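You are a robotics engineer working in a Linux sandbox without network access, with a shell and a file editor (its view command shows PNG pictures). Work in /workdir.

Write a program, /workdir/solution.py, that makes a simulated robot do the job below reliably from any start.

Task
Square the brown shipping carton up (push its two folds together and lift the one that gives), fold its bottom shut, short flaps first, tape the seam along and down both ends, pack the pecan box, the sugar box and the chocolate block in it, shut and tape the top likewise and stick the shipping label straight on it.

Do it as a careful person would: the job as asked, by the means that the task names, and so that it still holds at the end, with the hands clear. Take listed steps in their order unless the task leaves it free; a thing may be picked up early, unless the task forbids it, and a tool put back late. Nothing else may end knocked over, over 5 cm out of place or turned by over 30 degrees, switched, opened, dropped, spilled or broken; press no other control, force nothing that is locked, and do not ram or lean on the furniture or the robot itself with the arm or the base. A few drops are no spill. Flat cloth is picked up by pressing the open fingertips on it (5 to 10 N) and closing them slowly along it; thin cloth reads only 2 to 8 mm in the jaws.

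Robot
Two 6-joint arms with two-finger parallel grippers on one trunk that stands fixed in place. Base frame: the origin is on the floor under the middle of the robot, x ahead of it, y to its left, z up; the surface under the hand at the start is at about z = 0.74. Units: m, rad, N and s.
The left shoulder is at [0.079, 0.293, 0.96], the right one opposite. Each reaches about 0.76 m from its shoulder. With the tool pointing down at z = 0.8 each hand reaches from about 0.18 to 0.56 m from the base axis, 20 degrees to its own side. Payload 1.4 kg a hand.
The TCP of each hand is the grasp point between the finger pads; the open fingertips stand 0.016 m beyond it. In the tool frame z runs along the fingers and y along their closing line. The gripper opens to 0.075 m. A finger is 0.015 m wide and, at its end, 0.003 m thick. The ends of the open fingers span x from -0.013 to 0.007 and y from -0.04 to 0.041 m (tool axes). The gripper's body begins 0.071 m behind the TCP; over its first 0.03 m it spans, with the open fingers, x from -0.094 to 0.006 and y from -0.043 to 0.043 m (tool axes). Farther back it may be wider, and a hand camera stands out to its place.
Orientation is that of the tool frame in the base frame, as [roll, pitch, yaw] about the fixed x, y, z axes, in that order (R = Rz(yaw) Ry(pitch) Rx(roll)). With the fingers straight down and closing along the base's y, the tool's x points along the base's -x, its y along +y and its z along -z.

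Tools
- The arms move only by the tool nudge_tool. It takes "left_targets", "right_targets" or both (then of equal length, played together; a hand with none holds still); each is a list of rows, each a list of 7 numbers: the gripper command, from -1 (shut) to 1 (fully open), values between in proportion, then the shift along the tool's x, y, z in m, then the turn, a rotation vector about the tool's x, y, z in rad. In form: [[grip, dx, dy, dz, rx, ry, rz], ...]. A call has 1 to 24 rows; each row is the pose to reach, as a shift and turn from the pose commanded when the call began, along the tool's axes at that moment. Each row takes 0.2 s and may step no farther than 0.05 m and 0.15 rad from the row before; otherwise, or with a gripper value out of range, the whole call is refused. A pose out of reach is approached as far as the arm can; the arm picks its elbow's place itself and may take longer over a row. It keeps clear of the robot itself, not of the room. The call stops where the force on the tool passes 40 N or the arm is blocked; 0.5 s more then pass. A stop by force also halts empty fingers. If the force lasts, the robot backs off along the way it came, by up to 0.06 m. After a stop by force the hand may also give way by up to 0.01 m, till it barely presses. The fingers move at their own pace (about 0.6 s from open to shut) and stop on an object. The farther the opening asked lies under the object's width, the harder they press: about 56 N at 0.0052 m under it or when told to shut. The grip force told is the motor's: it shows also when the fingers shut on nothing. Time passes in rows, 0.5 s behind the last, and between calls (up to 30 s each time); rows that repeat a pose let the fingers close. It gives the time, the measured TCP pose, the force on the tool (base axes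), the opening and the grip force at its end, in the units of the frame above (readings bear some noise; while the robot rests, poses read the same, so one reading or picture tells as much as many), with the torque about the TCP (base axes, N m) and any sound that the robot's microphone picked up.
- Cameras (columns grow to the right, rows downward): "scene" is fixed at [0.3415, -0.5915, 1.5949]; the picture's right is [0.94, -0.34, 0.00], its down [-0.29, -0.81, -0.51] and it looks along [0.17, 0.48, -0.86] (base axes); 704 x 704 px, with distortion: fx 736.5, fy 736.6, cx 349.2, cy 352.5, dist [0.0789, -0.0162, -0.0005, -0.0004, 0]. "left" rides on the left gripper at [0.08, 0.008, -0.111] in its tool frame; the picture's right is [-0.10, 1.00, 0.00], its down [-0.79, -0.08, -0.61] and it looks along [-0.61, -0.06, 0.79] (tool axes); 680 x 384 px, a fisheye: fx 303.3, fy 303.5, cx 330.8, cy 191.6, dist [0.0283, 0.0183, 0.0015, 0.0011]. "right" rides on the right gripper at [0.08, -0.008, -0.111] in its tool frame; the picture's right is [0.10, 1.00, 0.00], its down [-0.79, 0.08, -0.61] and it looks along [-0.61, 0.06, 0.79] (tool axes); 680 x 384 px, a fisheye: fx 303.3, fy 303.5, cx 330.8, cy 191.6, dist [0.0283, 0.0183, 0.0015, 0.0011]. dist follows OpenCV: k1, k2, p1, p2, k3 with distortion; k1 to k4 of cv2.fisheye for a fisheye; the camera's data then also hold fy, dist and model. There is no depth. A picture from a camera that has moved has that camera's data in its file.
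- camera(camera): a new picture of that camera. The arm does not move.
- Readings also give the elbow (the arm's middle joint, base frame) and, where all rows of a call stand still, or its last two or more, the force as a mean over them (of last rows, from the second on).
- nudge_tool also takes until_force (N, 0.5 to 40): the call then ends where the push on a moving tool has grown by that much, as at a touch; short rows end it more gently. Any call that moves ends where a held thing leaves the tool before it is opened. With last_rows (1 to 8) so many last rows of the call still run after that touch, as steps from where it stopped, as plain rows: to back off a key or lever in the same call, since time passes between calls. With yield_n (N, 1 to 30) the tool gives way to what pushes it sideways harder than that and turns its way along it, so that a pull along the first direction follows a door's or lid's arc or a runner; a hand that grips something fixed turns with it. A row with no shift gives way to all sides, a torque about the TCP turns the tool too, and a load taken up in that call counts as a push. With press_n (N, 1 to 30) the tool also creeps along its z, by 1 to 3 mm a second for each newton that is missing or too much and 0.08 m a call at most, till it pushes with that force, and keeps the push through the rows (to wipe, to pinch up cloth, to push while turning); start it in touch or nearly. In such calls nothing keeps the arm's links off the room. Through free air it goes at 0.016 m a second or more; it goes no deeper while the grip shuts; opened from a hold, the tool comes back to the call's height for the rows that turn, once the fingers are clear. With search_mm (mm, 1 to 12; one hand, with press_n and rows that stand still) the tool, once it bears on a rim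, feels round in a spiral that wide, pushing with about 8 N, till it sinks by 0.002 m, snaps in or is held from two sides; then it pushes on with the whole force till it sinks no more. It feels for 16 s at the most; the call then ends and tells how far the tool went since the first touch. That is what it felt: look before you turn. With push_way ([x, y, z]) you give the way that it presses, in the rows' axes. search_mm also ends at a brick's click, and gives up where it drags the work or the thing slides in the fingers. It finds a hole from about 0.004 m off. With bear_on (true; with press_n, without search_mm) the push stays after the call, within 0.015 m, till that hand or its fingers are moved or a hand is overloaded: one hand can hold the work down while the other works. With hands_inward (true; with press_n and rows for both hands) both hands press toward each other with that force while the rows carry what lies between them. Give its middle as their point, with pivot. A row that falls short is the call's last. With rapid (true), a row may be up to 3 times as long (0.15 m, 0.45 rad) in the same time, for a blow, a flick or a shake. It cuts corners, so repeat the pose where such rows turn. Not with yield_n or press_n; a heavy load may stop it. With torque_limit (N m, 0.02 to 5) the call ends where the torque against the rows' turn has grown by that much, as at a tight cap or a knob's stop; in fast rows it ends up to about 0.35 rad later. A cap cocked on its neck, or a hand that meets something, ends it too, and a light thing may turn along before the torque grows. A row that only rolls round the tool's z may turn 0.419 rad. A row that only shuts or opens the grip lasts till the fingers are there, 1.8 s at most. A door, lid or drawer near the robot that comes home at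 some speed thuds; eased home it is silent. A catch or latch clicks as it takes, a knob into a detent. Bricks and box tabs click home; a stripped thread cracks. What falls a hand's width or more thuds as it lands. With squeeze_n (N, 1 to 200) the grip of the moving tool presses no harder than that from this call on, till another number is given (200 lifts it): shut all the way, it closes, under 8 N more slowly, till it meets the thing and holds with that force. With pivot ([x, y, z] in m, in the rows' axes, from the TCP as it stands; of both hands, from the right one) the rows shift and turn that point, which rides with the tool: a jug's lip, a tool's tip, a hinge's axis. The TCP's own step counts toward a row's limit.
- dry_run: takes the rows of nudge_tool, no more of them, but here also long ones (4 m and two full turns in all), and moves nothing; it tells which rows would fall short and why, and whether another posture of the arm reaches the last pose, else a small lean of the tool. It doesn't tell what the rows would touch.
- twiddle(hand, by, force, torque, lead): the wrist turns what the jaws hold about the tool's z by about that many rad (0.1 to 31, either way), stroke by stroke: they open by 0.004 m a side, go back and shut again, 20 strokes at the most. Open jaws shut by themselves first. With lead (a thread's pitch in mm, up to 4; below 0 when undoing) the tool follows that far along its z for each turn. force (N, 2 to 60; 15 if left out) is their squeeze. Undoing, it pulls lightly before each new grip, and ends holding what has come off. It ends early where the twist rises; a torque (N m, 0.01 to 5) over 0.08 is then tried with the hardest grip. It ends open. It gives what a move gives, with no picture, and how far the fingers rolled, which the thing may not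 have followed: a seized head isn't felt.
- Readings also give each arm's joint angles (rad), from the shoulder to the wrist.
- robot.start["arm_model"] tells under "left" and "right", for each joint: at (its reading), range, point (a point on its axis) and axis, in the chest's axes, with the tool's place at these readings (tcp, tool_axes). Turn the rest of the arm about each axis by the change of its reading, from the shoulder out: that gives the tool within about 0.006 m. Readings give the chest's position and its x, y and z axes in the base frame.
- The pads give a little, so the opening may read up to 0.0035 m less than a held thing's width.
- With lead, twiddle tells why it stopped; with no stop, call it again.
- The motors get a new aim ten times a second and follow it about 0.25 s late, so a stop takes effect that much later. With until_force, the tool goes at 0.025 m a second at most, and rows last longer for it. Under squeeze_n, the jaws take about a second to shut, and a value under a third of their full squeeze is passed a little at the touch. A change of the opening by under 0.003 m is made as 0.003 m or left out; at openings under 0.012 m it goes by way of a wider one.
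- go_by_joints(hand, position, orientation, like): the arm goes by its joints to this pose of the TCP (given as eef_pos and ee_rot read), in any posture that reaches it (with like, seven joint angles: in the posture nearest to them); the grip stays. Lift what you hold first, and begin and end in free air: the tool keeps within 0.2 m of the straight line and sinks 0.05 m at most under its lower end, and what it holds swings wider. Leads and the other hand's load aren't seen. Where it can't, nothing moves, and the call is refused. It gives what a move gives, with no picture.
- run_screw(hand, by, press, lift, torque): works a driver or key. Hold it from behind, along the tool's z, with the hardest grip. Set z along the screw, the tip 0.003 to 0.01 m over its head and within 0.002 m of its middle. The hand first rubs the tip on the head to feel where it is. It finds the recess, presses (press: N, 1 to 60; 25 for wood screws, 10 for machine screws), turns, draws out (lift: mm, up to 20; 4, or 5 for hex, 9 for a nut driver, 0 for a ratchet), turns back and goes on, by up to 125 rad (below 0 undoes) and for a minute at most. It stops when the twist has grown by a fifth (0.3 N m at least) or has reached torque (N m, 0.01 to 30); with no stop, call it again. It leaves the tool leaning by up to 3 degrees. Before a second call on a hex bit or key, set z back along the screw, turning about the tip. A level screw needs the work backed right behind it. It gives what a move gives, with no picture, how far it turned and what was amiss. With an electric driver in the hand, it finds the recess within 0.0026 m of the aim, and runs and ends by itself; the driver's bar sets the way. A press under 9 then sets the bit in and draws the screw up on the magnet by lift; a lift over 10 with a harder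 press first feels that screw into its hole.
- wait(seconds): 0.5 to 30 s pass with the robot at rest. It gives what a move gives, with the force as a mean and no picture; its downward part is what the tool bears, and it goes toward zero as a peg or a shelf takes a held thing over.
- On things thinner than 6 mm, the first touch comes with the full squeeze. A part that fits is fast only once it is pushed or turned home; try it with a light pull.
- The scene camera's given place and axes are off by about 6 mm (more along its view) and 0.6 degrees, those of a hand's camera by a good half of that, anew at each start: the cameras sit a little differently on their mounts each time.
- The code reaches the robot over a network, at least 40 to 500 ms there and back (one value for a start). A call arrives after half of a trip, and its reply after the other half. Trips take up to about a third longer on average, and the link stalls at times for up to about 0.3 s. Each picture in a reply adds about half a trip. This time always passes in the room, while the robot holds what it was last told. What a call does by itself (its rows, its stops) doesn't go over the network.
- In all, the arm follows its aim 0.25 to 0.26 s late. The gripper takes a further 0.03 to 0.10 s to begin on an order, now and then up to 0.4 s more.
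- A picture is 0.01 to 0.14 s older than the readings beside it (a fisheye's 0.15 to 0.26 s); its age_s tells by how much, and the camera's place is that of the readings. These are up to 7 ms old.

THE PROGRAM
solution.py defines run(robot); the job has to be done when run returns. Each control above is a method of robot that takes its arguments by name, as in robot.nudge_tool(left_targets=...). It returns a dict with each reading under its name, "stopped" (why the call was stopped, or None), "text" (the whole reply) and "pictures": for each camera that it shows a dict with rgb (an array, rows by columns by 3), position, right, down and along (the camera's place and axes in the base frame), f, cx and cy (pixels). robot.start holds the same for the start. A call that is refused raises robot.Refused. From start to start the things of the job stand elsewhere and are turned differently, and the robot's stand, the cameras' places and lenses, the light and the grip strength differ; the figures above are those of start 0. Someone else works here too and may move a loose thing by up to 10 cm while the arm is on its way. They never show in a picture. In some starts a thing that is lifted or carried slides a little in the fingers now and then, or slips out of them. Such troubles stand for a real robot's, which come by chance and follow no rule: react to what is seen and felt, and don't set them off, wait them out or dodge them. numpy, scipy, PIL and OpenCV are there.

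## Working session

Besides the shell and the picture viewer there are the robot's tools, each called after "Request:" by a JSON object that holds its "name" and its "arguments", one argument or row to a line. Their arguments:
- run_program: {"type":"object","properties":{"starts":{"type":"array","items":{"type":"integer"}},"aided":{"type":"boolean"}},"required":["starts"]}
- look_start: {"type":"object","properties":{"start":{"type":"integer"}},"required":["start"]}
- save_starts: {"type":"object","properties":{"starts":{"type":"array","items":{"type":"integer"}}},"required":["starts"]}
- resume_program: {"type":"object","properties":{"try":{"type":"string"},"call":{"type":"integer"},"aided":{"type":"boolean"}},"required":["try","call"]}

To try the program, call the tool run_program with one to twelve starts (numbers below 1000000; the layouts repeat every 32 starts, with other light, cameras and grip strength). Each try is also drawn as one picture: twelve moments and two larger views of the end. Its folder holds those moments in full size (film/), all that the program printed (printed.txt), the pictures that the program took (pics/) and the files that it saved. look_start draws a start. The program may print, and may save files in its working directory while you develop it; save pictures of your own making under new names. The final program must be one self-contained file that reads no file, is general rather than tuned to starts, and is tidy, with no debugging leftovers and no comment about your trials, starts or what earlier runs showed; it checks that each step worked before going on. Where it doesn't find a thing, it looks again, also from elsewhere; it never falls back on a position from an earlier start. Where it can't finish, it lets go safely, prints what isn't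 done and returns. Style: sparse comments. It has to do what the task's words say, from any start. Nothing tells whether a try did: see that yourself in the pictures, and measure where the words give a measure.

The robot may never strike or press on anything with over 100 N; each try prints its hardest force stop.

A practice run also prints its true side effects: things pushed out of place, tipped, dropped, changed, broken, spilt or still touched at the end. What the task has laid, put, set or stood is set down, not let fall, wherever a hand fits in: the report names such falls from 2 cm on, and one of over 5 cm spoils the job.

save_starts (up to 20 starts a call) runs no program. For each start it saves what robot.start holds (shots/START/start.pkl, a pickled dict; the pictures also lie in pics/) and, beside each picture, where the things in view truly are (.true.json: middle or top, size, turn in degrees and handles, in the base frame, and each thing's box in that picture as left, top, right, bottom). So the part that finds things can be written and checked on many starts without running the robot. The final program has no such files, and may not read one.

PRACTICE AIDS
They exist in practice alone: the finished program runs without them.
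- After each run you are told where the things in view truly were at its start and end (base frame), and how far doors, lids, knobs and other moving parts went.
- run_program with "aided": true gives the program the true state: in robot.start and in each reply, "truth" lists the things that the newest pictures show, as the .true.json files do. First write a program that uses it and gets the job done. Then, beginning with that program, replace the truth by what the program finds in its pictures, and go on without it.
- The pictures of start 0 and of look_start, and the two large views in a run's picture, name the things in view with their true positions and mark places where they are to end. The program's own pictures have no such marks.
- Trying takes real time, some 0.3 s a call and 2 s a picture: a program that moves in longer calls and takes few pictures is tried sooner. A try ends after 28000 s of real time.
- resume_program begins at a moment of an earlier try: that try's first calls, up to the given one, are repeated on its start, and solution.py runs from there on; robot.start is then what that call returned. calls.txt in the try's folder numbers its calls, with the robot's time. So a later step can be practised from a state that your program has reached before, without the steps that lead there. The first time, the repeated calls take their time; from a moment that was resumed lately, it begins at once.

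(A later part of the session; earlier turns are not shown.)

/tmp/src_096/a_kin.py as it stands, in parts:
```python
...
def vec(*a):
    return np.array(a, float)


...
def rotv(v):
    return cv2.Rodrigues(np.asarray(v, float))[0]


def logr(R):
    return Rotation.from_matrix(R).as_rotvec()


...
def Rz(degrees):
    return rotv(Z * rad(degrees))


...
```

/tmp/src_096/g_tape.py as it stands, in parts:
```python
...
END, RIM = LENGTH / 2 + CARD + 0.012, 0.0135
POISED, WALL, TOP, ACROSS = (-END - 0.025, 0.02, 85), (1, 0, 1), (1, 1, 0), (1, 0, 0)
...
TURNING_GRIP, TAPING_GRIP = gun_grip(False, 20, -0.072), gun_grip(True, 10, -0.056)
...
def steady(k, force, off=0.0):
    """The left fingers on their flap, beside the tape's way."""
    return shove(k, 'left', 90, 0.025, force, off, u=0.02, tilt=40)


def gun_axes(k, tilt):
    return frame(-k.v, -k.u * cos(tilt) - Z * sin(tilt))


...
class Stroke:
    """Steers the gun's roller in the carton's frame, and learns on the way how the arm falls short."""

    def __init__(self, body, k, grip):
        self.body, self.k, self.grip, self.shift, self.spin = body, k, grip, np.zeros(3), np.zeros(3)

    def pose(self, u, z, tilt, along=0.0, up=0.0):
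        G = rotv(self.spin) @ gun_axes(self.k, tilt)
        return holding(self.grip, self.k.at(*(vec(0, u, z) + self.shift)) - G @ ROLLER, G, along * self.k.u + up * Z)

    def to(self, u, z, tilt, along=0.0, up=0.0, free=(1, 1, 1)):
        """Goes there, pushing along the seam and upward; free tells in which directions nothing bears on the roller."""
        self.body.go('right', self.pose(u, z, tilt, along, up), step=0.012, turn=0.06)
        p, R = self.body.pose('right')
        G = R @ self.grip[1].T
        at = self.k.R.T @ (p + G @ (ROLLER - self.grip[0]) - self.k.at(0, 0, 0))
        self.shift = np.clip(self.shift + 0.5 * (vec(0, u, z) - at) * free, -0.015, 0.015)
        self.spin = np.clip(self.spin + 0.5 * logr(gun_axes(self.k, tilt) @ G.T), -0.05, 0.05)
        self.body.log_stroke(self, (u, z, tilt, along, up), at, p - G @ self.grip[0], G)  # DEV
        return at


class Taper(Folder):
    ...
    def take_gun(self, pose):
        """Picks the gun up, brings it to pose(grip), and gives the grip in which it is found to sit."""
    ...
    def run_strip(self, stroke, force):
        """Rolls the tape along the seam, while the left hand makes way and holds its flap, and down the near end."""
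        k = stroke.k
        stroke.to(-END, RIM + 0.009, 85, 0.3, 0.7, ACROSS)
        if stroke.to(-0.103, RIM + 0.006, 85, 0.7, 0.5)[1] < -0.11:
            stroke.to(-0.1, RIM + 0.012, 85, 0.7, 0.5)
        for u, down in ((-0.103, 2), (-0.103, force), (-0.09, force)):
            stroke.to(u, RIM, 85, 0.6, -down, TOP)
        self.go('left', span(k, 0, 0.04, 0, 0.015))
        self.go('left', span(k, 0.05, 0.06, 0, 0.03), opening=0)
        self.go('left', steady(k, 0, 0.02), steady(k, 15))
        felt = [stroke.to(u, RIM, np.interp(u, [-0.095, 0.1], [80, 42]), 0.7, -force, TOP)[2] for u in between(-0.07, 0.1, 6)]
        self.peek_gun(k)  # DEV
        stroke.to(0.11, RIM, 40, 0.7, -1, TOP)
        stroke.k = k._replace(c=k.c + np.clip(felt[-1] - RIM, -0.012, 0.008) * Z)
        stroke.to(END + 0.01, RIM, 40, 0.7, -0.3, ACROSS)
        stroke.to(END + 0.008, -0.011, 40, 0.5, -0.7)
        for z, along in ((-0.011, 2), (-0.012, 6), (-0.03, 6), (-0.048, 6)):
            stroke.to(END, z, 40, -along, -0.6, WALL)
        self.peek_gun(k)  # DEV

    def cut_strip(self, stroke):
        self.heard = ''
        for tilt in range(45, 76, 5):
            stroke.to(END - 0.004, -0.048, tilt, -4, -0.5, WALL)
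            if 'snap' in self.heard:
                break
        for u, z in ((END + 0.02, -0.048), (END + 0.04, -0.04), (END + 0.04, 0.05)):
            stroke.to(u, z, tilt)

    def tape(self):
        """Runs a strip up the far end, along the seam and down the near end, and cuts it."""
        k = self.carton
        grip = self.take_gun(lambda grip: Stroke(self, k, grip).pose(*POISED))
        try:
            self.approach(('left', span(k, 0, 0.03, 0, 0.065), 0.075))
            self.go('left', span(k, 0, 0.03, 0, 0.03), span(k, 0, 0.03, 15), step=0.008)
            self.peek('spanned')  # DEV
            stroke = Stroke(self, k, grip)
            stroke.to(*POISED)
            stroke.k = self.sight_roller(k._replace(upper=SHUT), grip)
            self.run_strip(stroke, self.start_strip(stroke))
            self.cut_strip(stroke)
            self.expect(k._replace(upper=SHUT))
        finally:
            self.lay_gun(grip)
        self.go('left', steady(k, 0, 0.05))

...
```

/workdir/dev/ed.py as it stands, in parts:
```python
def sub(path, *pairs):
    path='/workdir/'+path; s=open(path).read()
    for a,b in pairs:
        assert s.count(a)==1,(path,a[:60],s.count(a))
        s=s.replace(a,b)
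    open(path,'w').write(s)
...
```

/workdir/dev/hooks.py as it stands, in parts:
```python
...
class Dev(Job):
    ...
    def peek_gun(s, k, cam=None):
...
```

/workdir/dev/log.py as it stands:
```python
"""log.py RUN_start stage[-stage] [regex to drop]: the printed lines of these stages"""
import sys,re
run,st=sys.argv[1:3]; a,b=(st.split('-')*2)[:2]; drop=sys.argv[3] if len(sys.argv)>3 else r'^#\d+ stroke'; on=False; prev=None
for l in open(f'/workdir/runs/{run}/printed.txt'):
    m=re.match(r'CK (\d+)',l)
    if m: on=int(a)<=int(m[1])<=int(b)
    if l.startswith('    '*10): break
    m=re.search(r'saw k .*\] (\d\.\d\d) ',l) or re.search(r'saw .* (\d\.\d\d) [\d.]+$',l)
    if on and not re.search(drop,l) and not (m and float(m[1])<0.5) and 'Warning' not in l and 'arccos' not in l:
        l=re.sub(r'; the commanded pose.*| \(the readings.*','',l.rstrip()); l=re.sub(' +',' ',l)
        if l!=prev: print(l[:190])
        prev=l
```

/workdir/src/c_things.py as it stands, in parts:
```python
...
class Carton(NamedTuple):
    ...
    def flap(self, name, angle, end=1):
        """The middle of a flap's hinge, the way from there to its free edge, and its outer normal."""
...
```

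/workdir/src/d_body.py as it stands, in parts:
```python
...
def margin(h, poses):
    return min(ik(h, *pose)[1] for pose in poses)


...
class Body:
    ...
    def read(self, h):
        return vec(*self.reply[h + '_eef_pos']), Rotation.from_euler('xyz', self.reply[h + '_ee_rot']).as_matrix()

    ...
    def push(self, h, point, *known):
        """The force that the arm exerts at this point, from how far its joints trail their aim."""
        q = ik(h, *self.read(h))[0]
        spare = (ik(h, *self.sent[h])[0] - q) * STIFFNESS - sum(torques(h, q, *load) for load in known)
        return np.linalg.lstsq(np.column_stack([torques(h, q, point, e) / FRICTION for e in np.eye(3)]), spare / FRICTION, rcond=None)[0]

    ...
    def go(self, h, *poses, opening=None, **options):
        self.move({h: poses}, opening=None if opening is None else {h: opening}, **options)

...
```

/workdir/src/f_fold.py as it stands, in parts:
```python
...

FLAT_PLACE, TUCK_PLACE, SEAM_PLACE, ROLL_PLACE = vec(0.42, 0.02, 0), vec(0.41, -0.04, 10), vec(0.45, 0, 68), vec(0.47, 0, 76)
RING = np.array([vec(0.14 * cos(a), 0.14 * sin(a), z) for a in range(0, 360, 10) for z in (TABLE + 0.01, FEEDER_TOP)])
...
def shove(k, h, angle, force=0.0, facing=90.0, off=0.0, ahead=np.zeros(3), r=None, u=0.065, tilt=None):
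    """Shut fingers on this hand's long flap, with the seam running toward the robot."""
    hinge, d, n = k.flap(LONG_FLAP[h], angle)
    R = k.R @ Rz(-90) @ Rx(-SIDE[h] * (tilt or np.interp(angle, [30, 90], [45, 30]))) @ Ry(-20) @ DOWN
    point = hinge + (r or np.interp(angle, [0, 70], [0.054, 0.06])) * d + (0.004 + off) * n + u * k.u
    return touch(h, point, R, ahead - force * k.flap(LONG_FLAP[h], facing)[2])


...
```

```bash
cd /workdir; cat src/e_look.py; cat dev/hooks.py
```

```text
# ---------------------------------------------------------------- looking

EYE = vec(0.08, 0, -0.111)
WHERE = {'flat carton': ((0.45, 0, 0), (0.2, 0.22, 60)), 'leaflet': ((0.72, 0, 0), (0.2, 0.3, 35)),
         'label': ((0.57, 0.3, 0), (0.22, 0.25, 60)), 'tape gun': ((0.5, -0.3, 0), (0.25, 0.32, 180)),
         'pecan box': ((0.43, 0.2, 0), (0.27, 0.38, 100)), 'chocolate block': ((0.43, 0.2, 0), (0.27, 0.38, 100)),
         'sugar box': ((0.43, -0.2, 0), (0.27, 0.38, 100))}
SIDES = (65, 35), (25, 45), (95, 30), (0, 60)
ROUND_TRIP = (70, 35, 0.5, 0), (70, 35, 0.42, -50), (20, 50, 0.34, -50), (20, 50, 0.34, 0), (45, 35, 0.42, 50), (70, 50, 0.34, 50)


def around(h, target, bearing, rise, far, spin=0):
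    """The pose in which the hand's camera has the target in the free half of its picture."""
    d = Rz(-SIDE[h] * bearing) @ Ry(rise) @ X
    R = frame(d, -Z) @ Rz(SIDE[h] * spin) @ Ry(25.6)
    return target - far * d - R @ EYE, R


class Looker(Body):
    """Finds the things with the cameras."""

    def __init__(self, robot):
        super().__init__(robot)
        self.places, self.carton, self.views = {}, None, []

    def shoot(self, name):
        picture = self.robot.camera(camera=name)['pictures'][name]
        return View(name, picture, {h: self.read(h) for h in SIDE}, {h: hand_balls(self.width(h)) for h in SIDE}, self.rig)

    def vantage(self, h, target, far, side):
        """A pose within reach that shows the target, as nearly as may be from this (bearing, rise)."""
        want = vec(*side, far * 300)
        options = itertools.product(range(-45, 121, 15), (20, 35, 45, 60, 75), far * vec(0.7, 0.85, 1, 1.2) * 300)
        room = self.room(h)
        for bearing, rise, reach in sorted(options, key=lambda option: norm((option - want) * (0.6, 1, 1))):
            pose = around(h, target, bearing, rise, reach / 300)
            q, spare = ik(h, *pose)
            if spare > 0.15 and room(q) > 0.04:
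                return pose
        raise Trouble(f'the {h} hand has no place to look from')

    def watch(self, target, hands=SIDE, far=0.45, attempt=0):
        for h in sorted(hands, key=lambda h: -SIDE[h] * self.pose(h)[0][1], reverse=True):
            self.travel(h, self.vantage(h, target, far, SIDES[attempt % 4]))
        self.views = [self.shoot(name) for name in ('scene', *hands)]
        return self.views

    def note(self, name, place):
        self.places[name], self.world[name] = place, stood(KINDS[name].solid, place)

    def match(self, name, views, guess):
        """The thing's place if the views show it near the guess."""
        fits = []
        for x, y in ((0, 0), (0, 0.012), (0, -0.012), (0.012, 0), (-0.012, 0)):
            fits.append(fit(views, on_table(KINDS[name].edges), guess + Rz(guess[2]) @ vec(x, y, 0), vec(0.02, 0.02, 12),
                            self.boxes(name, 'table', 'unknown'), (16, 10, 6, 4, 3), 0.008))
            if fits[-1][1] > 0.75 or fits[0][1] < 0.25:
                break
        place, share, length = max(fits, key=lambda found: found[1])
        self.log_match(name, guess, place, share, length)  # DEV
        if share > {'leaflet': 0.4, 'tape gun': 0.5}.get(name, 0.55) and share * length > 0.1:
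            self.note(name, place)
            return place
        return None

    def seek(self, name, views):
        if name in self.places and (place := self.match(name, views, self.places[name])) is not None:
            return place
        guess = search(views, KINDS[name].patches, *WHERE[name])
        return next((p for turn in (0, 30, -30) if (p := self.match(name, views, guess + turn * Z)) is not None), None)

    def still_there(self, name, *cameras):
        place = self.places[name]
        seen = self.match(name, [self.shoot(camera) for camera in cameras], place)
        return seen is not None and norm((seen - place) * (1, 1, 0.001)) < 0.02

    def find(self, name, hands, views=()):
        """Looks for a thing, from ever other places, and gives (x, y, yaw)."""
        for attempt in range(-bool(views), 4):
            if attempt >= 0:
                about = self.places[name] if name in self.places and attempt < 2 else WHERE[name][0]
                views = self.watch(vec(*about[:2], TABLE + 0.03), hands, 0.45 if len(hands) > 1 else 0.36, attempt)
            place = self.seek(name, views)
            if place is not None:
                return place
        raise Trouble(f'the {name} is not to be seen')

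    def calibrate(self):
        """Looks at the flat carton from many postures, and learns from that what the readings are off by."""
        self.world['unknown'] = [box([0.5, 0, TABLE], [0.5, 1.1, 0.16]), box([0.75, 0, 0.87], [0.2, 0.7, 0.27])]
        middle, kind = vec(0.44, 0, TABLE + 0.02), KINDS['flat carton']
        for h in SIDE:
            self.travel(h, around(h, middle, *ROUND_TRIP[0]), 0.075)
        for _ in range(3):
            views = [self.shoot(name) for name in ('scene', *SIDE)]
            for h, s in SIDE.items():
                low = [(vec(x, s * y, z), Rz(-s * yaw) @ Ry(-pitch) @ DOWN)
                       for x, y, z, yaw, pitch in ((0.42, 0.15, 0.88, 0, 20), (0.45, 0.05, 0.89, 75, 15), (0.38, 0.1, 0.9, 30, 45))]
                for pose in [around(h, middle, *view) for view in ROUND_TRIP[1:]] + low:
                    self.travel(h, pose)
                    views.append(self.shoot(h))
                self.travel(h, around(h, middle, *ROUND_TRIP[0]))
            guess = search(views[:3], kind.patches, *WHERE['flat carton'])
            place, share, _ = fit(views, on_table(kind.edges), guess, vec(0.05, 0.05, 10), reach=(40, 30, 20, 12, 6, 4, 3), rig=self.rig)
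            self.log_match('flat carton', guess, place, share, 0)  # DEV
            if share > 0.75:
                self.note('flat carton', place)
                for name in list(WHERE)[1:]:
                    self.find(name, ['left' if WHERE[name][0][1] > 0 else 'right'], views)
                del self.world['unknown']
                return
            self.rig.error[:] = 0
        raise Trouble('the flat carton is not to be seen')

    def expect(self, k):
        self.carton, self.world['carton'] = k, k.plates()

    def match_carton(self, views, k, skew=3.0, flaps=4.0, spread=(0.13, 0.13, 35)):
        """The carton that the views show near k, and the share of its outline that they bear out."""
        guess = k.place
        if spread:
            guess = search(views, {'card': k.put(vec(0, 0, 0)).plates()}, guess, spread, 500)

        def shaped(v):
            return k._replace(skew=v[3], upper=tuple(v[4:8])).put(v[:3])

        def shape(v):
            return {'warm': shaped(v)._replace(lower=tuple(v[8:])).plates()}

        doubt = np.r_[0.02, 0.02, 10, skew, np.broadcast_to(flaps, 4), [0.1 if angle else 4 for angle in k.lower]]
        values, share, length = fit(views, shape, np.r_[guess, k.skew, k.upper, k.lower], doubt, self.boxes('carton', 'table'), (20, 12, 8, 5, 3))
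        self.log_carton(guess, shaped(values), share, length)  # DEV
        return shaped(values), share * min(1, length / 0.3)

    def see_carton(self, *expected, enough=0.75, **doubts):
        """Looks at the carton, which is in one of these states."""
        for attempt in range(3):
            views, fits = self.watch(self.carton.c, attempt=attempt), []
            for k in expected:
                fits.append(self.match_carton(views, k, **doubts))
                if fits[-1][1] > enough:
                    break
            k, share = max(fits, key=lambda found: found[1])
            if share > 0.55:
                return self.expect(k)
        raise Trouble('the carton is not as expected')

    def approach(self, *stops):
        """Takes hands to the carton, each to (hand, pose, opening), and makes sure that it has not been moved meanwhile."""
        for stop in stops:
            self.travel(*stop)
        k, views = self.carton, [self.shoot(name) for name in ('scene', *SIDE)]
        seen, share = self.match_carton(views, k, spread=None)
        if share < 0.7:
            seen, share = self.match_carton(views, k)
        if share > 0.6 and norm((seen.place - k.place) * (1, 1, 0.002)) > 0.022:
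            self.expect(seen)
            raise Trouble('the carton has been moved')

    @contextmanager
    def handling(self, *outcomes, **doubts):
        """Looks afterwards which of these states the carton is in (else the one last expected), even if the handling failed."""
        try:
            yield
            self.expect(outcomes[0] if outcomes else self.carton)
        except Trouble as trouble:
            print(trouble)
            self.failed('handling', trouble)  # DEV
            self.let_go()
            self.world['carton'] = self.world['carton'] + [plate for k in outcomes[:1] for plate in k.plates()]
            doubts['enough'] = 1
        self.see_carton(*(outcomes or [self.carton]), **doubts)



import base64, pickle, time, traceback
np.set_printoptions(precision=3, suppress=True, linewidth=200)
OUT = []


class Done(Exception): pass


class Spy:
    def __init__(s, robot): s.robot, s.start, s.n, s.truth, s.Refused = robot, robot.start, 0, {}, robot.Refused
    def __getattr__(s, name):
        def call(**kw):
            r = getattr(s.robot, name)(**kw); s.n += 1
            if name == 'camera': s.truth = {t['name'].replace('brown shipping carton', 'c'): t for t in r.get('truth') or []}
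            return r
        return call


def true_carton(T):
    walls = [n for n in T if n.endswith('wall')]
    if not walls: return None
    h = -unit(T[walls[0]]['axis']); a = None
    for n, t in T.items():
        if 'flap' not in n: continue
        s = n.split(); ax = np.array(t['axis']) * (1 if s[2] == 'top' else -1)
        if s[1] in ('front', 'back'): a = ax * (1 if s[1] == 'back' else -1); break
        a = np.cross(ax * (1 if s[1] == 'left' else -1), h) * -1
    if a is None: return None
    a = unit(a - h * (a @ h)); w = np.cross(h, a)
    th = T[walls[0]]['now'] if 'back' not in walls[0] else 180 - T[walls[0]]['now']
    off = {'left': 0.11175 * a, 'right': -0.11175 * a, 'back': 0.08175 * (-cos(th) * a + sin(th) * w)}
    c = np.mean([np.array(T[n]['centre']) - off[n.split()[1]] for n in walls], 0)
    return c, np.column_stack([a, w, h]), th, {''.join(x[0] for x in n.split()[1:3]): round(t['now']) for n, t in sorted(T.items()) if 'flap' in n}


def mm(v): return '(' + ' '.join('%d' % round(x * 1e3) for x in v) + ')'
def xyy(p): return '(%d %d %d)' % (round(p[0] * 1e3), round(p[1] * 1e3), round(p[2]))


class Dev(Job):
    pending = None
    def say(s, *a, quiet=False):
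        line = ' '.join(str(np.round(x, 3)) if isinstance(x, (np.ndarray, float)) else str(x) for x in a)
        print('#%d' % s.robot.n, line)
        if not quiet and LOUD(s.stage): OUT.append(line)
    def shoot(s, name):
        v = super().shoot(name); s.seen.update(s.robot.truth)
        s.shots.append(dict(n=s.robot.n, name=name, read=v.read, hands=v.hands, told=v.told, f=v.f, c=v.c, k=v.k, fisheye=v.fisheye, grey=v.grey, truth=s.robot.truth, stage=s.stage))
        return v
    def move(s, *a, **kw):
        s.seen = {}; t = s.reply['time']
        try: return super().move(*a, **kw)
        except Trouble as e:
            if not isinstance(e, Slipped):
                print('STOP', ' '.join('%s%s f%s' % (h[0], mm(s.tip(h)), np.round(s.reply[h + '_contact_force']).astype(int)) for h in SIDE), s.reply['text'].split('stops so far')[-1][:400].replace('\n', ' ')); raise
            OUT.append('SLIP #%d %.1fs %s' % (s.robot.n, s.reply['time'] - t, ' '.join(h[0] + mm(s.pose(h)[0]) for h in a[0]))); print(OUT[-1], s.reply['text'][:300]); raise
    def truth_line(s):
        k = true_carton(s.seen)
        if k is None: return 'unseen'
        c, K, th, fl = k
        tilt = deg(np.arccos(np.abs(K[2]).max()))
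        return 'c%s y%d th%d%s %s' % (mm(c), wrap(heading(K[:, 0]) - 90 if abs(K[2, 0]) < 0.7 else heading(K[:, 1]), 180), th, ' tilt%d' % tilt if tilt > 2 else '', ' '.join('%s%d' % x for x in fl.items() if abs(x[1]) > 2))
    def peek(s, tag, cam=None):
        hands = ' '.join('%s%s F%s f%s' % (h[0], mm(s.tip(h)), s.push(h, s.tip(h)).round().astype(int), np.round(s.reply[h + '_contact_force']).astype(int)) for h in SIDE)
        if not PEEK(s.stage): return s.say(tag, hands, quiet=True)
        for c in [cam] if cam else ('scene', 'left', 'right'):
            if cam or true_carton(s.seen) is None: s.shoot(c)
        things = ' '.join('%s%s y%d t%d' % (n[:3], mm(t['centre']), t['yaw'], t['tilt']) for n, t in s.seen.items() if n in GOODS and cam)
        s.say(tag, s.truth_line(), things); s.say('   ', hands, quiet=True)
    def peek_gun(s, k, cam=None):
        if not PEEK(s.stage): return
        if cam: s.shoot(cam)
        for c in ('scene', 'left', 'right'):
            s.shoot(c); t = s.seen.get('red tape gun'); K = true_carton(s.seen)
            if t and K: break
        else: return
        u = K[1][:, 0] * np.sign(K[1][:, 0] @ k.u); k = k._replace(c=K[0], R=frame(Z, cross(u, Z)))
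        g = vec(*t['centre']); d = vec(*t['handles'][0]) - g
        beta = deg(np.arctan2(d[2], d @ k.u) + np.arctan2(0.017, 0.0935)); side = deg(np.arcsin(d @ k.v / 0.095))
        r = g + gun_axes(k, beta) @ ROLLER - k.at(0, 0, 0) - k.v * sin(side) * 0.14
        s.say('roller true', mm(k.R.T @ r), 'b%d s%d' % (beta, side), 'est', mm(s.last_at), s.truth_line())
    def log_off(s, h, off, loud=False):
        print('#%d off %s %d%s' % (s.robot.n, h, off * 1e3, ' !' * loud))
        if loud: OUT.append('OFF %s %d' % (h[0], off * 1e3))
    def log_stroke(s, st, want, at, g, G):
        s.last_at = at
        s.say('stroke', np.array(want), 'e', mm(at - vec(0, *want[:2])), 'F', (st.k.R.T @ s.push('right', g + G @ ROLLER, (g + G @ GUN_MIDDLE, GUN_WEIGHT * Z))).round(1), s.reply.get('heard') or '', quiet=True)
    def log_match(s, name, guess, place, share, length):
        T, e = {**s.first, **s.seen}, ''
        t = T.get({'tape gun': 'red tape gun', 'label': 'shipping label', 'flat carton': 'c back wall'}.get(name, name))
        if t:
            p = vec(*t['centre'][:2], t.get('yaw', 0) + 90 * (name == 'label'))
            if name == 'flat carton': yaw = heading(-vec(*t['axis'])); p = vec(*(vec(*t['centre']) + Rz(yaw) @ Y * 0.08)[:2], yaw)
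            e = xyy(vec(*(place - p)[:2], wrap(place[2] - p[2], 180)))
        s.say('saw', name[:7], xyy(place), 'e' + e, '%.2f %.1f' % (share, length), quiet=share > 0.7 and name != 'flat carton')
    def log_carton(s, guess, k, share, length):
        s.say('saw k', xyy(k.place), 'sk%d' % k.skew, np.round(k.upper).astype(int), '%.2f %.1f' % (share, length), '|', s.truth_line())
    def log_label(s, off, share, length, values):
        t, K, k, T = s.seen.get('shipping label'), true_carton(s.seen), s.carton, ''
        if t and K:
            u = K[1][:, 0] * np.sign(K[1][:, 0] @ k.u); kt = k._replace(c=K[0], R=frame(Z, cross(u, Z)))
            T = 'true %s y%.1f t%d %s' % (mm(kt.R.T @ (vec(*t['centre']) - kt.at(LABEL_V, 0, 0))), wrap(t['yaw'] - heading(kt.v), 180), t['tilt'], t['foot_top_z'])
        s.say('label', mm(off[:2]), '%.1f %.2f %.1f' % (off[2], share, length), T)
    def checkpoint(s, tag):
        d = {k: v for k, v in s.__dict__.items() if k not in ('robot', 'reply', 'shots', 'seen', 'rig', 'carton', 'views')}
        d.update(error=s.rig.error, grey=s.rig.greys, k=s.carton and tuple(s.carton), calls=s.robot.n)
        pickle.dump(d, open('ck_%s%s.pkl' % (s.stage, tag), 'wb'))
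        print('CK %s%s call %d time %.0f real %.0f' % (s.stage, tag, s.robot.n, s.reply['time'], time.time() - s.t0))
    def skip(s, i):
        if i < s.stage: return True
        s.stage = i; s.checkpoint(''); OUT.append('[%d]' % i)
        if i > LAST: raise Done
    def failed(s, name, trouble):
        OUT.append('FAIL %s: %s' % (name, str(trouble)[:150])); print('#%d' % s.robot.n, ' '.join('%s:%d' % (f.name, f.lineno) for f in traceback.extract_tb(trouble.__traceback__)))
        if STRICT: s.shoot('scene'); raise Done


def develop(robot):
    job = Dev(Spy(robot)); job.shots, job.seen, job.stage = [], {}, 0
    job.first = {t['name'].replace('brown shipping carton', 'c'): t for t in robot.start.get('truth') or []}
    if STATE:
        d = pickle.loads(base64.b64decode(STATE)); job.rig.error, grey, k = d.pop('error'), d.pop('grey'), d.pop('k'); job.rig.greys = {n: g if isinstance(g, list) else [g] for n, g in grey.items()}
        job.carton, job.robot.n = k and Carton(*k), d.pop('calls'); job.__dict__.update(d)
        for h in SIDE:
            if norm(job.sent[h][0] - job.read(h)[0]) > 0.012 and not len(job.load[h]):
                OUT.append('RESYNC ' + h); job.reply = job.robot.go_by_joints(hand=h, position=list(job.reply[h + '_eef_pos']), orientation=list(job.reply[h + '_ee_rot']))
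                job.sent[h], job.opening[h] = job.read(h), job.width(h)
    job.t0 = time.time()
    try:
        BODY(job) if BODY else job.work()
    except Done: pass
    except Exception: OUT.append(traceback.format_exc()[-600:])
    pickle.dump((job.shots, job.rig.error), open('shots.pkl', 'wb'))
    print("\t" * 0 + " " * (2200 - min(TAIL, len('\n'.join(OUT)))) + '\n' + '\n'.join(OUT)[-TAIL:] + '\ncalls %d time %.0f real %.0f' % (job.robot.n, job.reply['time'], time.time() - job.t0))
```

```bash
cd /workdir; python3 dev/log.py 096_start8 4 | grep -n "stroke\|roller\|taped\|sighted" | sed -n 1,60p | cut -c1-170; echo; python3 dev/log.py 096_start15 4 | grep "stroke\|roller\|taped\|sighted" | tail -22 | cut -c1-170
```

```text
53:#271 sighted [ 0.013 -0.002 0.007] [0.011] 0.958 0.167
55:#316 taped [19 20 20 21 21 13 16 12 12 16 -3 19 20 20 20 21 13 14 13 13 16 -3]
67:#346 sighted [0.013 0.001 0.006] [0.01] 0.923 0.1
69:#391 taped [19 19 19 20 21 14 14 12 12 13 -3 19 19 20 21 21 13 15 12 12 13 -2]
117:#524 taped [18 19 20 21 13 14 15 18 13 14 -2 19 19 20 21 12 13 15 17 13 13 -1]

#218 sighted [-0.002 -0.001 0.01 ] [-0.005] 0.882 0.567
#263 taped [16 16 17 17 18 18 19 20 14 19 19 16 16 17 17 18 18 19 19 14 20 20]
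```

```bash
cd /workdir; cat src/c_things.py; cat dev/sim.py; cat dev/all.sh
```

```text
# ---------------------------------------------------------------- the things

LENGTH, WIDTH, HEIGHT, FLAP, CARD = 0.22, 0.16, 0.111, 0.08, 0.0035
GOODS = {'pecan box': vec(0.115, 0.055, 0.045), 'sugar box': vec(0.1, 0.052, 0.044), 'chocolate block': vec(0.085, 0.05, 0.026)}
LABEL = vec(0.114, 0.076, 0.001)
FEEDER_TOP = TABLE + 0.075
GUN_HEIGHT = TABLE + 0.029
ROLL, ROLLER, GUN_MIDDLE, GUN_WEIGHT = vec(0.0305, 0.009, 0), vec(0.1415, -0.051, 0), vec(0.029, 0.003, 0), 4.4


class Kind(NamedTuple):
    """What a thing looks like: boxes by colour to search for and to fit the outline of, and boxes to keep off."""
    patches: dict
    edges: dict
    solid: list


def disc(centre, radius, height, n=6):
    return [box(centre, [1.98 * radius, 1.98 * radius * np.tan(np.pi / 2 / n), height], Rz(180 * i / n)) for i in range(n)]


def flat_carton():
    """y runs from the right fold to the left one."""
    plates = [box([0, y, TABLE + z], [HEIGHT + 2 * FLAP - 2 * CARD * (wide == WIDTH), wide, CARD], Rx(rise))
              for y, z, wide, rise in ((0.08, 0.002, LENGTH, 0), (0.11, 0.008, WIDTH, -2), (-0.11, 0.005, WIDTH, -2), (-0.08, 0.011, LENGTH, 0))]
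    return Kind({'card': plates}, {'warm': plates}, [box([0, 0, TABLE + 0.006], [HEIGHT + 2 * FLAP, LENGTH + WIDTH, 0.012])])


def packet(size, patches, edge):
    whole = [box([0, 0, TABLE + size[2] / 2], size)]
    return Kind(dict.fromkeys(patches, whole), {edge: whole}, whole)


def gun(z=0.0):
    """Lying on its side, x runs from the handle to the roller."""
    handle, hub = [box([-0.091, -0.017, z], [0.125, 0.022, 0.03])], disc(ROLL + (z + 0.0245) * Z, 0.037, 0.002)
    return Kind({'red': handle + hub[::2]}, {'red': handle + hub, 'warm': handle + disc(ROLL + z * Z, 0.054, 0.048)},
                [*handle, box(ROLL + z * Z, [0.108, 0.108, 0.058]), box([0.11, -0.035, z], [0.087, 0.056, 0.056])])


def feeder():
    """The label lies about the origin, and its free end stands out toward -x."""
    body, white = box([0.026, 0, TABLE + 0.037], [0.118, 0.12, 0.074]), box([-0.009, 0, FEEDER_TOP], LABEL - 0.018 * X)
    return Kind({'white': [white], 'slate': [box([0.03, y, TABLE + 0.04], [0.1, 0.012, 0.06]) for y in (-0.052, 0.052)]},
                {'white': [white]}, [body, box([0, 0, FEEDER_TOP], LABEL)])


def leaflet():
    """It leans back from the middle of its foot."""
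    def spots(places, size):
        return placed([box([0, y, z], size) for y, z in places], TABLE * Z, Ry(30))
    drawings = [*itertools.product((0.15, 0.05, -0.05), (0.227, 0.137)), (-0.15, 0.23), (0.1, 0.05), (-0.1, 0.06)]
    blanks = [(-0.15, 0.14), (0, 0.05), (0.18, 0.05), (-0.18, 0.05)]
    sheet = spots([(0, 0.15)], [0.002, 0.42, 0.3])
    return Kind({'warm': spots(drawings, [0.002, 0.05, 0.05]), 'white': spots(blanks, [0.002, 0.05, 0.07])}, {'white': sheet}, sheet)


KINDS = {'flat carton': flat_carton(), 'tape gun': gun(GUN_HEIGHT), 'label': feeder(), 'leaflet': leaflet(),
         'pecan box': packet(GOODS['pecan box'], ['orange'], 'warm'),
         'sugar box': packet(GOODS['sugar box'], ['blue', 'blue or white'], 'blue or white'),
         'chocolate block': packet(GOODS['chocolate block'], ['red'], 'warm or white')}


def stood(boxes, place):
    return placed(boxes, vec(place[0], place[1], 0), Rz(place[2]))


def on_table(parts):
    """The shape of rigid parts that stand at (x, y, yaw)."""
    return lambda place: {colour: stood(boxes, place) for colour, boxes in parts.items()}


FLAPS = 'left', 'right', 'near', 'far'
OPEN, TUCKED, AJAR, SHUT = (0, 0, 0, 0), (90, 90, 0, 0), (90, 90, 55, 55), (90, 90, 90, 90)


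class Carton(NamedTuple):
    """The squared carton with its flaps' angles. Its axes: v across the seam, u along it, and toward the upper end."""
    c: np.ndarray
    R: np.ndarray
    upper: tuple
    lower: tuple
    skew: float = 0.0

    @property
    def v(self):
        return self.R[:, 0]

    @property
    def u(self):
        return self.R[:, 1]

    @property
    def place(self):
        yaw = heading(self.v) if abs(self.v[2]) < 0.7 else heading(self.u) - 90
        return vec(*self.c[:2], yaw)

    def at(self, v, u, z):
        """A point, from the middle of the upper end."""
        return self.c + self.R @ vec(v, u, HEIGHT / 2 + z)

    def flap(self, name, angle, end=1):
        """The middle of a flap's hinge, the way from there to its free edge, and its outer normal."""
        s, askew, up = 1 if name in ('left', 'far') else -1, self.R @ Rz(self.skew), end * self.R[:, 2]
        if name in SIDE:
            hinge, out = s * (LENGTH + CARD) / 2 * self.u + (HEIGHT / 2 - CARD) * up, s * askew[:, 1]
        else:
            hinge, out = s * (WIDTH + CARD) / 2 * askew[:, 0] + HEIGHT / 2 * up, s * self.v
        return self.c + hinge, cos(angle) * up - sin(angle) * out, cos(angle) * out + sin(angle) * up

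    def plates(self):
        boxes = []
        for name, upper, lower in zip(FLAPS, self.upper, self.lower):
            wide = WIDTH if name in SIDE else LENGTH
            hinge, d, n = self.flap(name, 0)
            boxes.append(box(hinge - d * ((hinge - self.c) @ d), [HEIGHT, wide + CARD, CARD], frame(n, d)))
            for end, angle in ((1, upper), (-1, lower)):
                hinge, d, n = self.flap(name, angle, end)
                boxes.append(box(hinge + d * FLAP / 2, [FLAP, wide, CARD], frame(n, d)))
        return boxes

    def put(self, place, tilt=None, clear=0.0):
        """The same carton at (x, y, yaw), its lowest edge this far over the table."""
        tilt = Rz(-self.place[2]) @ self.R if tilt is None else tilt
        k = self._replace(c=vec(place[0], place[1], 0), R=Rz(place[2]) @ tilt)
        lowest = min(c[2] - np.abs(R[2]) @ half for c, R, half in k.plates())
        return k._replace(c=k.c + (TABLE + clear - lowest) * Z)


def carton(place, tilt, upper, lower):
    return Carton(vec(0, 0, 0), np.eye(3), upper, lower).put(place, tilt)


STANDING, LYING, ON_END = np.eye(3), Ry(-90), Rx(-90)


"""Kinematic stand-in: sim.py starts... ; prints troubles, least clearances and joint margins per stage"""
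import sys,inspect,traceback,os
exec(open('/workdir/dev/lib.py').read())
L=pickle.load(open('/workdir/dev/layouts.pkl','rb'))
class Fake:
    class Refused(Exception): pass
    def __init__(s,st):
        s.r={k:v for k,v in st.items() if k!='pictures'}; s.start=dict(s.r); s.n=0; s.rows=0
    def nudge_tool(s,**kw):
        s.n+=1; s.r['stopped']=None; s.r['heard']='rip snap'
        for h in SIDE:
            rows=kw.get(h+'_targets')
            if not rows: continue
            A=np.vstack([np.zeros(7),rows]); assert 1<=len(rows)<=24
            assert norm(np.diff(A[:,1:4],axis=0),axis=1).max()<=0.05
            assert max(norm(logr(rotv(a).T@rotv(b))) for a,b in zip(A[:,4:],A[1:,4:]))<=0.15
            p,R=vec(*s.r[h+'_eef_pos']),rpy(s.r[h+'_ee_rot'])
            s.r[h+'_eef_pos']=p+R@A[-1,1:4]; s.r[h+'_ee_rot']=Rotation.from_matrix(R@rotv(A[-1,4:])).as_euler('xyz'); s.r[h+'_width']=(A[-1,0]+1)*0.0375
        s.rows+=len(A)-1
        return dict(s.r)
    def wait(s,seconds): s.n+=1; return dict(s.r)
def caller(skip=('move','go','both','jaws','settle','step','caller','withdraw','to','rows')):
    f=sys._getframe()
    while f.f_code.co_name in skip: f=f.f_back
    return '%s:%d'%(f.f_code.co_name,f.f_lineno) if f.f_code.co_name!='travel' else 'travel<%s:%d'%(f.f_back.f_code.co_name,f.f_back.f_lineno)
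class Sim(Job):
    pics=0
    def say(s,*a,**k):
        if LOUD: print('   ',*[np.round(x,3) if isinstance(x,(np.ndarray,float)) else x for x in a])
    def peek(s,*a): pass
    log_off=log_match=log_carton=log_stroke=checkpoint=peek_gun=peek
    def skip(s,i): s.stage=i; return i>LAST
    def failed(s,name,t): s.notes.append('FAIL[%d] %s @%s'%(s.stage,t,' '.join('%s:%d'%(f.name,f.lineno) for f in traceback.extract_tb(t.__traceback__)[1:5]))); raise StopIteration
    def shoot(s,name): s.pics+=1
    def calibrate(s):
        for n,p in s.true.items(): s.note(n,p)
    def match(s,name,views,guess): s.note(name,guess); return guess
    def seek(s,name,views): return s.places[name]
    def match_carton(s,views,k,**kw): return k.put(k.place),1
    def gun_in_hand(s,grip): return grip
    def sight_roller(s,k,grip): return k
    def taped(s): return True
    def see_label(s,*a): return np.zeros(3)
    def push_folds(s,pose,*steps,**o): s.both(pose,*steps,**o); return 0
    def tip(s,h,*a):
        return super().tip(h,*a)
    def press_flap(s,h,name,pose,counter):
        k=s.carton; f=5.5 if name in SIDE else 8.5
        for a,x in((0,0),(24,f),(41,f),(58,f),(75,f),(90,f+4)): s.move({h:[pose(k,h,a,x,max(0,a-24))],OTHER[h]:[counter(x*cos(a-14))]},step=0.01)
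        s.expect(k._replace(upper=tuple(55 if n==name else o for n,o in zip(FLAPS,k.upper))))
    def note_flaps(s,before,tips):
        if before.upper[0]<30 and o.get('one'): s.expect(s.carton._replace(upper=(0,0,0,0)))
    def drag_flat(s):
        goal=s.flat_spot(s.places['flat carton']); old=s.find
        seen=[]
        def find(name,*a):
            if seen: s.note(name,goal)
            seen.append(1); return old(name,*a)
        s.find=find; r=super().drag_flat(); s.find=old; return r
    def jaws(s,h,opening,**o):
        super().jaws(h,opening,**o); f=sys._getframe(1)
        if opening==0 and 'squeeze_n' in o: s.reply[h+'_width']=s.robot.r[h+'_width']=f.f_locals.get('width',0.003*(s.stage<11))
    def move(s,ways,step=0.015,turn=0.1,**kw):
        rows=s.rows(ways,step,turn); who=caller()
        if not who.startswith('travel'):
          n=len(next(iter(rows.values())))
          for i in range(0,n,2) if n>1 else [0]:
            B={}
            for h in SIDE:
                q,m=ik(h,*(rows[h][i] if h in rows else s.aim(h))); B[h]=arm_balls(h,q,s.shape(h))
                if h not in rows: continue
                if m<0.0: s.worst(who,h[0]+' limit',m*100)
                for name,boxes in {**s.world,'trunk':TRUNK}.items():
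                    b=B[h][:len(s.shape(h))] if name=='trunk' else B[h]
                    if name in('carton','flat carton','table') or (name==sys._getframe(2).f_locals.get('name')): continue
                    if name=='tape gun' and who.split(':')[0] in('close_in','let_gun_go','shift_gun'): continue
                    d=(distance(boxes,b[:,:3])-b[:,3]).min()
                    if d<0: s.worst(who,h[0]+' '+name,d*1e3)
            d=apart(*B.values())
            if d<0.0: s.worst(who,'arms',d*1e3)
        return super().move(ways,step,turn,**kw)
    def worst(s,who,what,d): key='[%d]%s %s'%(s.stage,who.split(':')[0] if not LOUD else who,what); s.bad[key]=min(s.bad.get(key,0),d)
    def expect(s,k):
        super().expect(k); P=lattice(k.plates(),0.02)
        for name,boxes in s.world.items():
            if name not in('carton','table') and (d:=distance(boxes,P).min())<0: s.worst(caller(('expect','caller','see_carton')),'carton in '+name,d*1e3)
if os.path.exists('/workdir/dev/sim_extra.py'): exec(open('/workdir/dev/sim_extra.py').read())
o=dict(a.split('=') for a in sys.argv[1:] if '=' in a); LAST=int(o.get('last',99)); LOUD=int(o.get('loud',0))
for n in [int(a) for a in sys.argv[1:] if '=' not in a] or range(32):
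    job=Sim(Fake(pickle.load(open(f'/workdir/shots/{n}/start.pkl','rb')))); job.true=L[n]; job.notes=[]; job.bad={}; t=time.time()
    try: job.work()
    except StopIteration: pass
    except Exception: job.notes.append(traceback.format_exc()[-700:])
    print(n,'calls %d rows %d pics %d %.0fs'%(job.robot.n,job.robot.rows,job.pics,time.time()-t),'; '.join('%s %d'%x for x in job.bad.items() if x[1]<=-1),*job.notes,flush=True)
export OMP_NUM_THREADS=1 OPENBLAS_NUM_THREADS=1; (python3 dev/sim.py $(seq 0 15) "$@" > /tmp/s1.txt &  python3 dev/sim.py $(seq 16 31) "$@" > /tmp/s2.txt; wait); cat /tmp/s1.txt /tmp/s2.txt | grep '^[0-9]' | sed 's/calls.*s  *\[/[/; /calls.*s *$/d' | cut -c1-420
```

```bash
cd /workdir; ls; ls -d */ | head -30; f=$(find . -path '*096_start8/printed.txt'); echo $f; grep "stroke\|roller true" $f | sed -n 1,48p | cut -c1-150; echo; f=$(find . -path '*096_start15/printed.txt'); grep "stroke\|roller true" $f | sed -n 20,40p | cut -c1-150
```

```text
dev
pics
runs
shots
solution.py
src
start0
dev/
pics/
runs/
shots/
src/
start0/
./runs/096_start8/printed.txt
#270 stroke [-0.15  0.02 85.    0.    0.  ] e (1 -1 1) F [-0.2  0.2  0.5] 
#272 stroke [-0.146 -0.046 85.     0.     0.   ] e (-1 0 -4) F [-0.5  0.1  0.7] 
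#273 stroke [-0.14  -0.046 85.     0.     0.   ] e (-1 -1 0) F [-0.2  0.1  0.4] 
#274 stroke [-0.126 -0.046 85.     2.     0.3  ] e (-3 0 2) F [ 1.1  1.9 -0.8] 
#275 stroke [-0.126 -0.046 85.     6.     0.3  ] e (-1 4 2) F [ 1.2  5.5 -1.5] rip
#276 stroke [-0.126 -0.03  85.     6.     0.7  ] e (-2 4 -6) F [0.6 5.8 0.2] 
#277 stroke [-0.126 -0.012 85.     6.     0.7  ] e (-1 4 -3) F [ 0.7  5.7 -0.1] rip
#278 stroke [-0.126 -0.005 85.     1.     0.7  ] e (1 5 7) F [ 1.1  0.5 -1. ] 
#279 stroke [-0.126  0.022 85.     0.3    0.7  ] e (5 2 12) F [ 0.7 -0.1 -1.3] 
#280 stroke [-0.103  0.02  85.     0.7    0.5  ] e (1 10 0) F [-0.4 -0.  -0. ] 
#281 stroke [-0.103  0.014 85.     0.6   -2.   ] e (-3 11 -7) F [-0.4 -0.1 -1.1] 
#282 stroke [-0.103  0.014 85.     0.6   -6.   ] e (0 9 -10) F [-1.2 -0.  -4.6] rip
#283 stroke [-0.09   0.014 85.     0.6   -6.   ] e (-3 -3 -10) F [-0.3  0.  -5.7] 
#287 stroke [-0.07   0.014 75.128  0.7   -6.   ] e (-3 -1 -9) F [ 0.   0.2 -5.5] rip
#288 stroke [-0.036  0.014 68.503  0.7   -6.   ] e (0 -2 -9) F [-0.2  0.3 -5.3] rip
#289 stroke [-0.002  0.014 61.877  0.7   -6.   ] e (0 -3 -9) F [-0.6  0.6 -4.8] rip
#290 stroke [ 0.032  0.014 55.251  0.7   -6.   ] e (0 -4 -8) F [ 0.8  0.1 -6.3] rip
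#291 stroke [ 0.066  0.014 48.626  0.7   -6.   ] e (0 -4 -7) F [ 0.5  0.3 -5.8] rip
#292 stroke [ 0.1    0.014 42.     0.7   -6.   ] e (0 -4 -6) F [-0.7  1.3 -4.6] rip
#293 stroke [ 0.11   0.014 40.     0.7   -1.   ] e (4 5 -7) F [ 0.5 -0.4 -0.7] 
#294 stroke [ 0.136  0.014 40.     0.7   -0.3  ] e (2 1 -5) F [ 0.6 -0.3 -0.2] 
#295 stroke [ 0.134 -0.011 40.     0.5   -0.7  ] e (2 1 -3) F [ 0.4 -0.3 -0.4] 
#296 stroke [ 0.126 -0.011 40.    -2.    -0.6  ] e (-5 -12 1) F [ 1.  -1.9 -1.3] 
#297 stroke [ 0.126 -0.012 40.    -6.    -0.6  ] e (-9 -24 4) F [ 0.4 -4.4 -0.6] rip
#298 stroke [ 0.126 -0.03  40.    -6.    -0.6  ] e (-4 -23 9) F [ 2.5 -6.1 -2.4] 
#299 stroke [ 0.126 -0.048 40.    -6.    -0.6  ] e (1 -23 3) F [ 1.  -5.  -1.6] 
#300 stroke [ 0.122 -0.048 45.    -4.    -0.5  ] e (2 -18 -6) F [ 0.5 -3.  -0.9] 
#301 stroke [ 0.122 -0.048 50.    -4.    -0.5  ] e (2 -16 -5) F [-0.5 -2.5  0.1] snap
#302 stroke [ 0.146 -0.048 50.     0.     0.   ] e (6 -8 0) F [-0.2  0.4  0.1] 
#303 stroke [ 0.166 -0.04  50.     0.     0.   ] e (4 -3 2) F [ 0.4 -0.2 -0.9] 
#304 stroke [ 0.166  0.05  50.     0.     0.   ] e (3 -1 -3) F [-1.2  0.6  0.7] 
#345 stroke [-0.15  0.02 85.    0.    0.  ] e (-1 -1 -1) F [-0.2  0.3  0.2] 
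#347 stroke [-0.146 -0.046 85.     0.     0.   ] e (-2 0 -4) F [-0.3  0.1  0. ] 
#348 stroke [-0.14  -0.046 85.     0.     0.   ] e (-1 -2 1) F [ 0.1  0.1 -0.2] 
#349 stroke [-0.126 -0.046 85.     2.     0.3  ] e (-1 -2 2) F [ 0.3  2.1 -0.5] 
#350 stroke [-0.126 -0.046 85.     6.     0.3  ] e (-1 3 4) F [ 1.2  5.7 -1. ] rip
#351 stroke [-0.126 -0.03  85.     6.     0.7  ] e (-2 3 -1) F [ 1.3  5.7 -0.4] 
#352 stroke [-0.126 -0.012 85.     6.     0.7  ] e (0 3 -2) F [ 1.   5.8 -0.3] rip
#353 stroke [-0.126 -0.005 85.     1.     0.7  ] e (-1 3 5) F [ 1.7  0.7 -0.7] 
#354 stroke [-0.126  0.022 85.     0.3    0.7  ] e (4 3 6) F [ 0.4  0.2 -0.8] 
#355 stroke [-0.103  0.02  85.     0.7    0.5  ] e (2 11 -3) F [-0.4  0.  -0.1] 
#356 stroke [-0.103  0.014 85.     0.6   -2.   ] e (-2 7 -9) F [-0.4 -0.  -1.9] rip
#357 stroke [-0.103  0.014 85.     0.6   -6.   ] e (-2 8 -10) F [-0.  -0.  -5.3] rip
#358 stroke [-0.09   0.014 85.     0.6   -6.   ] e (-2 -1 -10) F [ 0.4  0.1 -5.7] 
#362 stroke [-0.07   0.014 75.128  0.7   -6.   ] e (0 0 -10) F [ 0.2  0.3 -5.8] rip
#363 stroke [-0.036  0.014 68.503  0.7   -6.   ] e (0 -3 -9) F [ 0.3  0.2 -5.8] rip
#364 stroke [-0.002  0.014 61.877  0.7   -6.   ] e (0 -5 -9) F [-0.4  0.6 -5.2] rip
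#365 stroke [ 0.032  0.014 55.251  0.7   -6.   ] e (-1 -5 -8) F [-0.   0.7 -5.6] rip

#240 stroke [ 0.11   0.014 40.     0.7   -1.   ] e (1 7 -2) F [-0.4  0.2 -0.2] 
#241 stroke [ 0.136  0.014 40.     0.7   -0.3  ] e (-3 2 -7) F [-1.2  1.   1. ] 
#242 stroke [ 0.134 -0.011 40.     0.5   -0.7  ] e (-1 2 -6) F [-0.3  0.3  0.2] 
#243 stroke [ 0.126 -0.011 40.    -2.    -0.6  ] e (-5 -8 -1) F [ 0.2 -1.6 -0.7] 
#244 stroke [ 0.126 -0.012 40.    -6.    -0.6  ] e (-8 -17 1) F [-0.  -4.5 -0.3] rip
#245 stroke [ 0.126 -0.03  40.    -6.    -0.6  ] e (-1 -17 7) F [-0.3 -4.6 -0.7] rip
#246 stroke [ 0.126 -0.048 40.    -6.    -0.6  ] e (0 -17 5) F [ 0.7 -5.2 -1.5] rip
#247 stroke [ 0.122 -0.048 45.    -4.    -0.5  ] e (3 -12 -5) F [-0.5 -2.7 -0.3] 
#248 stroke [ 0.122 -0.048 50.    -4.    -0.5  ] e (1 -12 -4) F [-2.4 -1.6  1.6] snap
#249 stroke [ 0.146 -0.048 50.     0.     0.   ] e (4 -6 2) F [ 0.3 -0.1 -0.6] 
#250 stroke [ 0.166 -0.04  50.     0.     0.   ] e (5 -4 1) F [-2.6  1.4  1.5] 
#251 stroke [ 0.166  0.05  50.     0.     0.   ] e (2 0 -4) F [-2.   1.1  1.4] 
#486 stroke [-0.15  0.02 85.    0.    0.  ] e (0 0 3) F [ 0.1 -0.1 -0.6] 
#488 stroke [-0.146 -0.046 85.     0.     0.   ] e (2 -3 5) F [ 0.7 -0.2 -1.1] 
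#489 stroke [-0.14  -0.046 85.     0.     0.   ] e (-1 1 -7) F [-0.5 -0.1  0.3] 
#490 stroke [-0.126 -0.046 85.     2.     0.3  ] e (1 0 2) F [ 0.2  1.7 -0.5] 
#491 stroke [-0.126 -0.046 85.     6.     0.3  ] e (2 5 1) F [ 0.   5.4 -0.4] rip
#492 stroke [-0.126 -0.03  85.     6.     0.7  ] e (1 4 0) F [-0.4  5.4 -0.3] rip
#493 stroke [-0.126 -0.012 85.     6.     0.7  ] e (1 4 0) F [-0.5  5.3 -0.3] rip
#494 stroke [-0.126 -0.005 85.     1.     0.7  ] e (-1 -1 1) F [-0.4  0.8 -0.1] 
#495 stroke [-0.126  0.022 85.     0.3    0.7  ] e (-1 0 -2) F [-0.6  0.4  1. ] 
```

```bash
cd /workdir; cat > /tmp/e1.py <<'EOF'
exec(open('dev/ed.py').read())
sub('src/g_tape.py',
("shove(k, 'left', 90, 0.025, force, off, u=0.02, tilt=40)", "shove(k, 'left', 90, force, off=off, r=0.025, u=0.02, tilt=40)"),
("""    def __init__(self, body, k, grip):
        self.body, self.k, self.grip, self.shift, self.spin = body, k, grip, np.zeros(3), np.zeros(3)

    def pose(self, u, z, tilt, along=0.0, up=0.0):
        G = rotv(self.spin) @ gun_axes(self.k, tilt)
""", """    def __init__(self, body, k, grip, steepest=85):
        self.body, self.k, self.grip, self.steepest = body, k, grip, steepest
        self.shift, self.spin, self.twist = np.zeros(3), np.zeros(3), 0

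    def axes(self, tilt):
        return Rz(self.twist) @ gun_axes(self.k, min(tilt, self.steepest))

    def pose(self, u, z, tilt, along=0.0, up=0.0):
        G = rotv(self.spin) @ self.axes(tilt)
"""),
("logr(gun_axes(self.k, tilt) @ G.T)", "logr(self.axes(tilt) @ G.T)"),
("""        stroke.to(END + 0.01, RIM, 40, 0.7, -0.3, ACROSS)
        stroke.to(END + 0.008, -0.011, 40, 0.5, -0.7)
        for z, along in ((-0.011, 2), (-0.012, 6), (-0.03, 6), (-0.048, 6)):
            stroke.to(END, z, 40, -along, -0.6, WALL)
        self.peek_gun(k)  # DEV
""", """        stroke.to(END + 0.01, RIM, 40, 0.7, -0.3, ACROSS)
        self.go('left', steady(k, 20))

    def end_strip(self, stroke):
        \"\"\"Rolls the tape down the near end. It takes only where the roller lies flat on the wall, which turns a little under the push.\"\"\"
        stroke.to(END + 0.008, -0.011, 40, 0.5, -0.7)
        for stroke.twist, force in ((3, 5), (8, 6.5), (-2, 6.5)):
            for z, along in ((-0.011, 2), (-0.012, force)):
                stroke.to(END, z, 40, -along, -0.6, WALL)
            for z in (-0.03, -0.048):
                self.heard = ''
                stroke.to(END, z, 40, -force, -0.6, WALL)
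            self.peek_gun(stroke.k)  # DEV
            if self.heard:
                return
"""),
("while the left hand makes way and holds its flap, and down the near end.", "while the left hand makes way and holds its flap."),
("""        grip = self.take_gun(lambda grip: Stroke(self, k, grip).pose(*POISED))
""", """        steepest = next((tilt for tilt in (85, 81, 77) if margin('right', [Stroke(self, k, TAPING_GRIP, tilt).pose(*POISED)]) > 0.06), 73)
        grip = self.take_gun(lambda grip: Stroke(self, k, grip, steepest).pose(*POISED))
"""),
("stroke = Stroke(self, k, grip)\n", "stroke = Stroke(self, k, grip, steepest)\n"),
("            self.cut_strip(stroke)\n", "            self.end_strip(stroke)\n            self.cut_strip(stroke)\n"),
)
sub('src/f_fold.py', ("vec(0.45, 0, 68)", "vec(0.45, 0, 65)"))
EOF
python3 /tmp/e1.py; for n in 8 10 11 12 13 14 15 16 17 19; do echo -n "$n: "; grep -h "stroke \[ 0.126 -0.0[134]" runs/096_start$n/printed.txt | awk '{printf "%s%s ", $4, ($NF=="rip"||$NF=="snap")?$NF:"-"}'; echo; done; for f in runs/09[0-5]*/printed.txt; do s=$(grep -h "stroke \[ 0.126 -0.0[134]" $f | awk '{printf "%s ", ($NF=="rip"||$NF=="snap")?$NF:"-"}'); [ -n "$s" ] && echo "$f $s"; done | tail -40
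```

```text
8: 0.126- 0.126rip 0.126- 0.126- 0.126- 0.126rip 0.126- 0.126- 
10: 0.126- 0.126rip 0.126rip 0.126rip 
11: 0.126- 0.126rip 0.126rip 0.126- 
12: 0.126- 0.126rip 0.126rip 0.126rip 
13: 0.126- 0.126rip 0.126rip 0.126rip 
14: 
15: 0.126- 0.126rip 0.126rip 0.126rip 0.126- 0.126rip 0.126rip 0.126rip 
16: 
17: 0.126- 0.126rip 0.126rip 0.126rip 
19: 0.126rip 0.126rip 0.126rip 0.126rip 
runs/093_start0/printed.txt - rip rip - rip rip 
runs/093_start1/printed.txt rip - rip rip - rip 
runs/093_start2/printed.txt rip - - - rip rip rip - - 
runs/093_start22/printed.txt - rip rip - rip rip 
runs/093_start3/printed.txt - rip rip - rip rip 
runs/093_start9/printed.txt - rip - - rip rip rip rip - - rip - 
```

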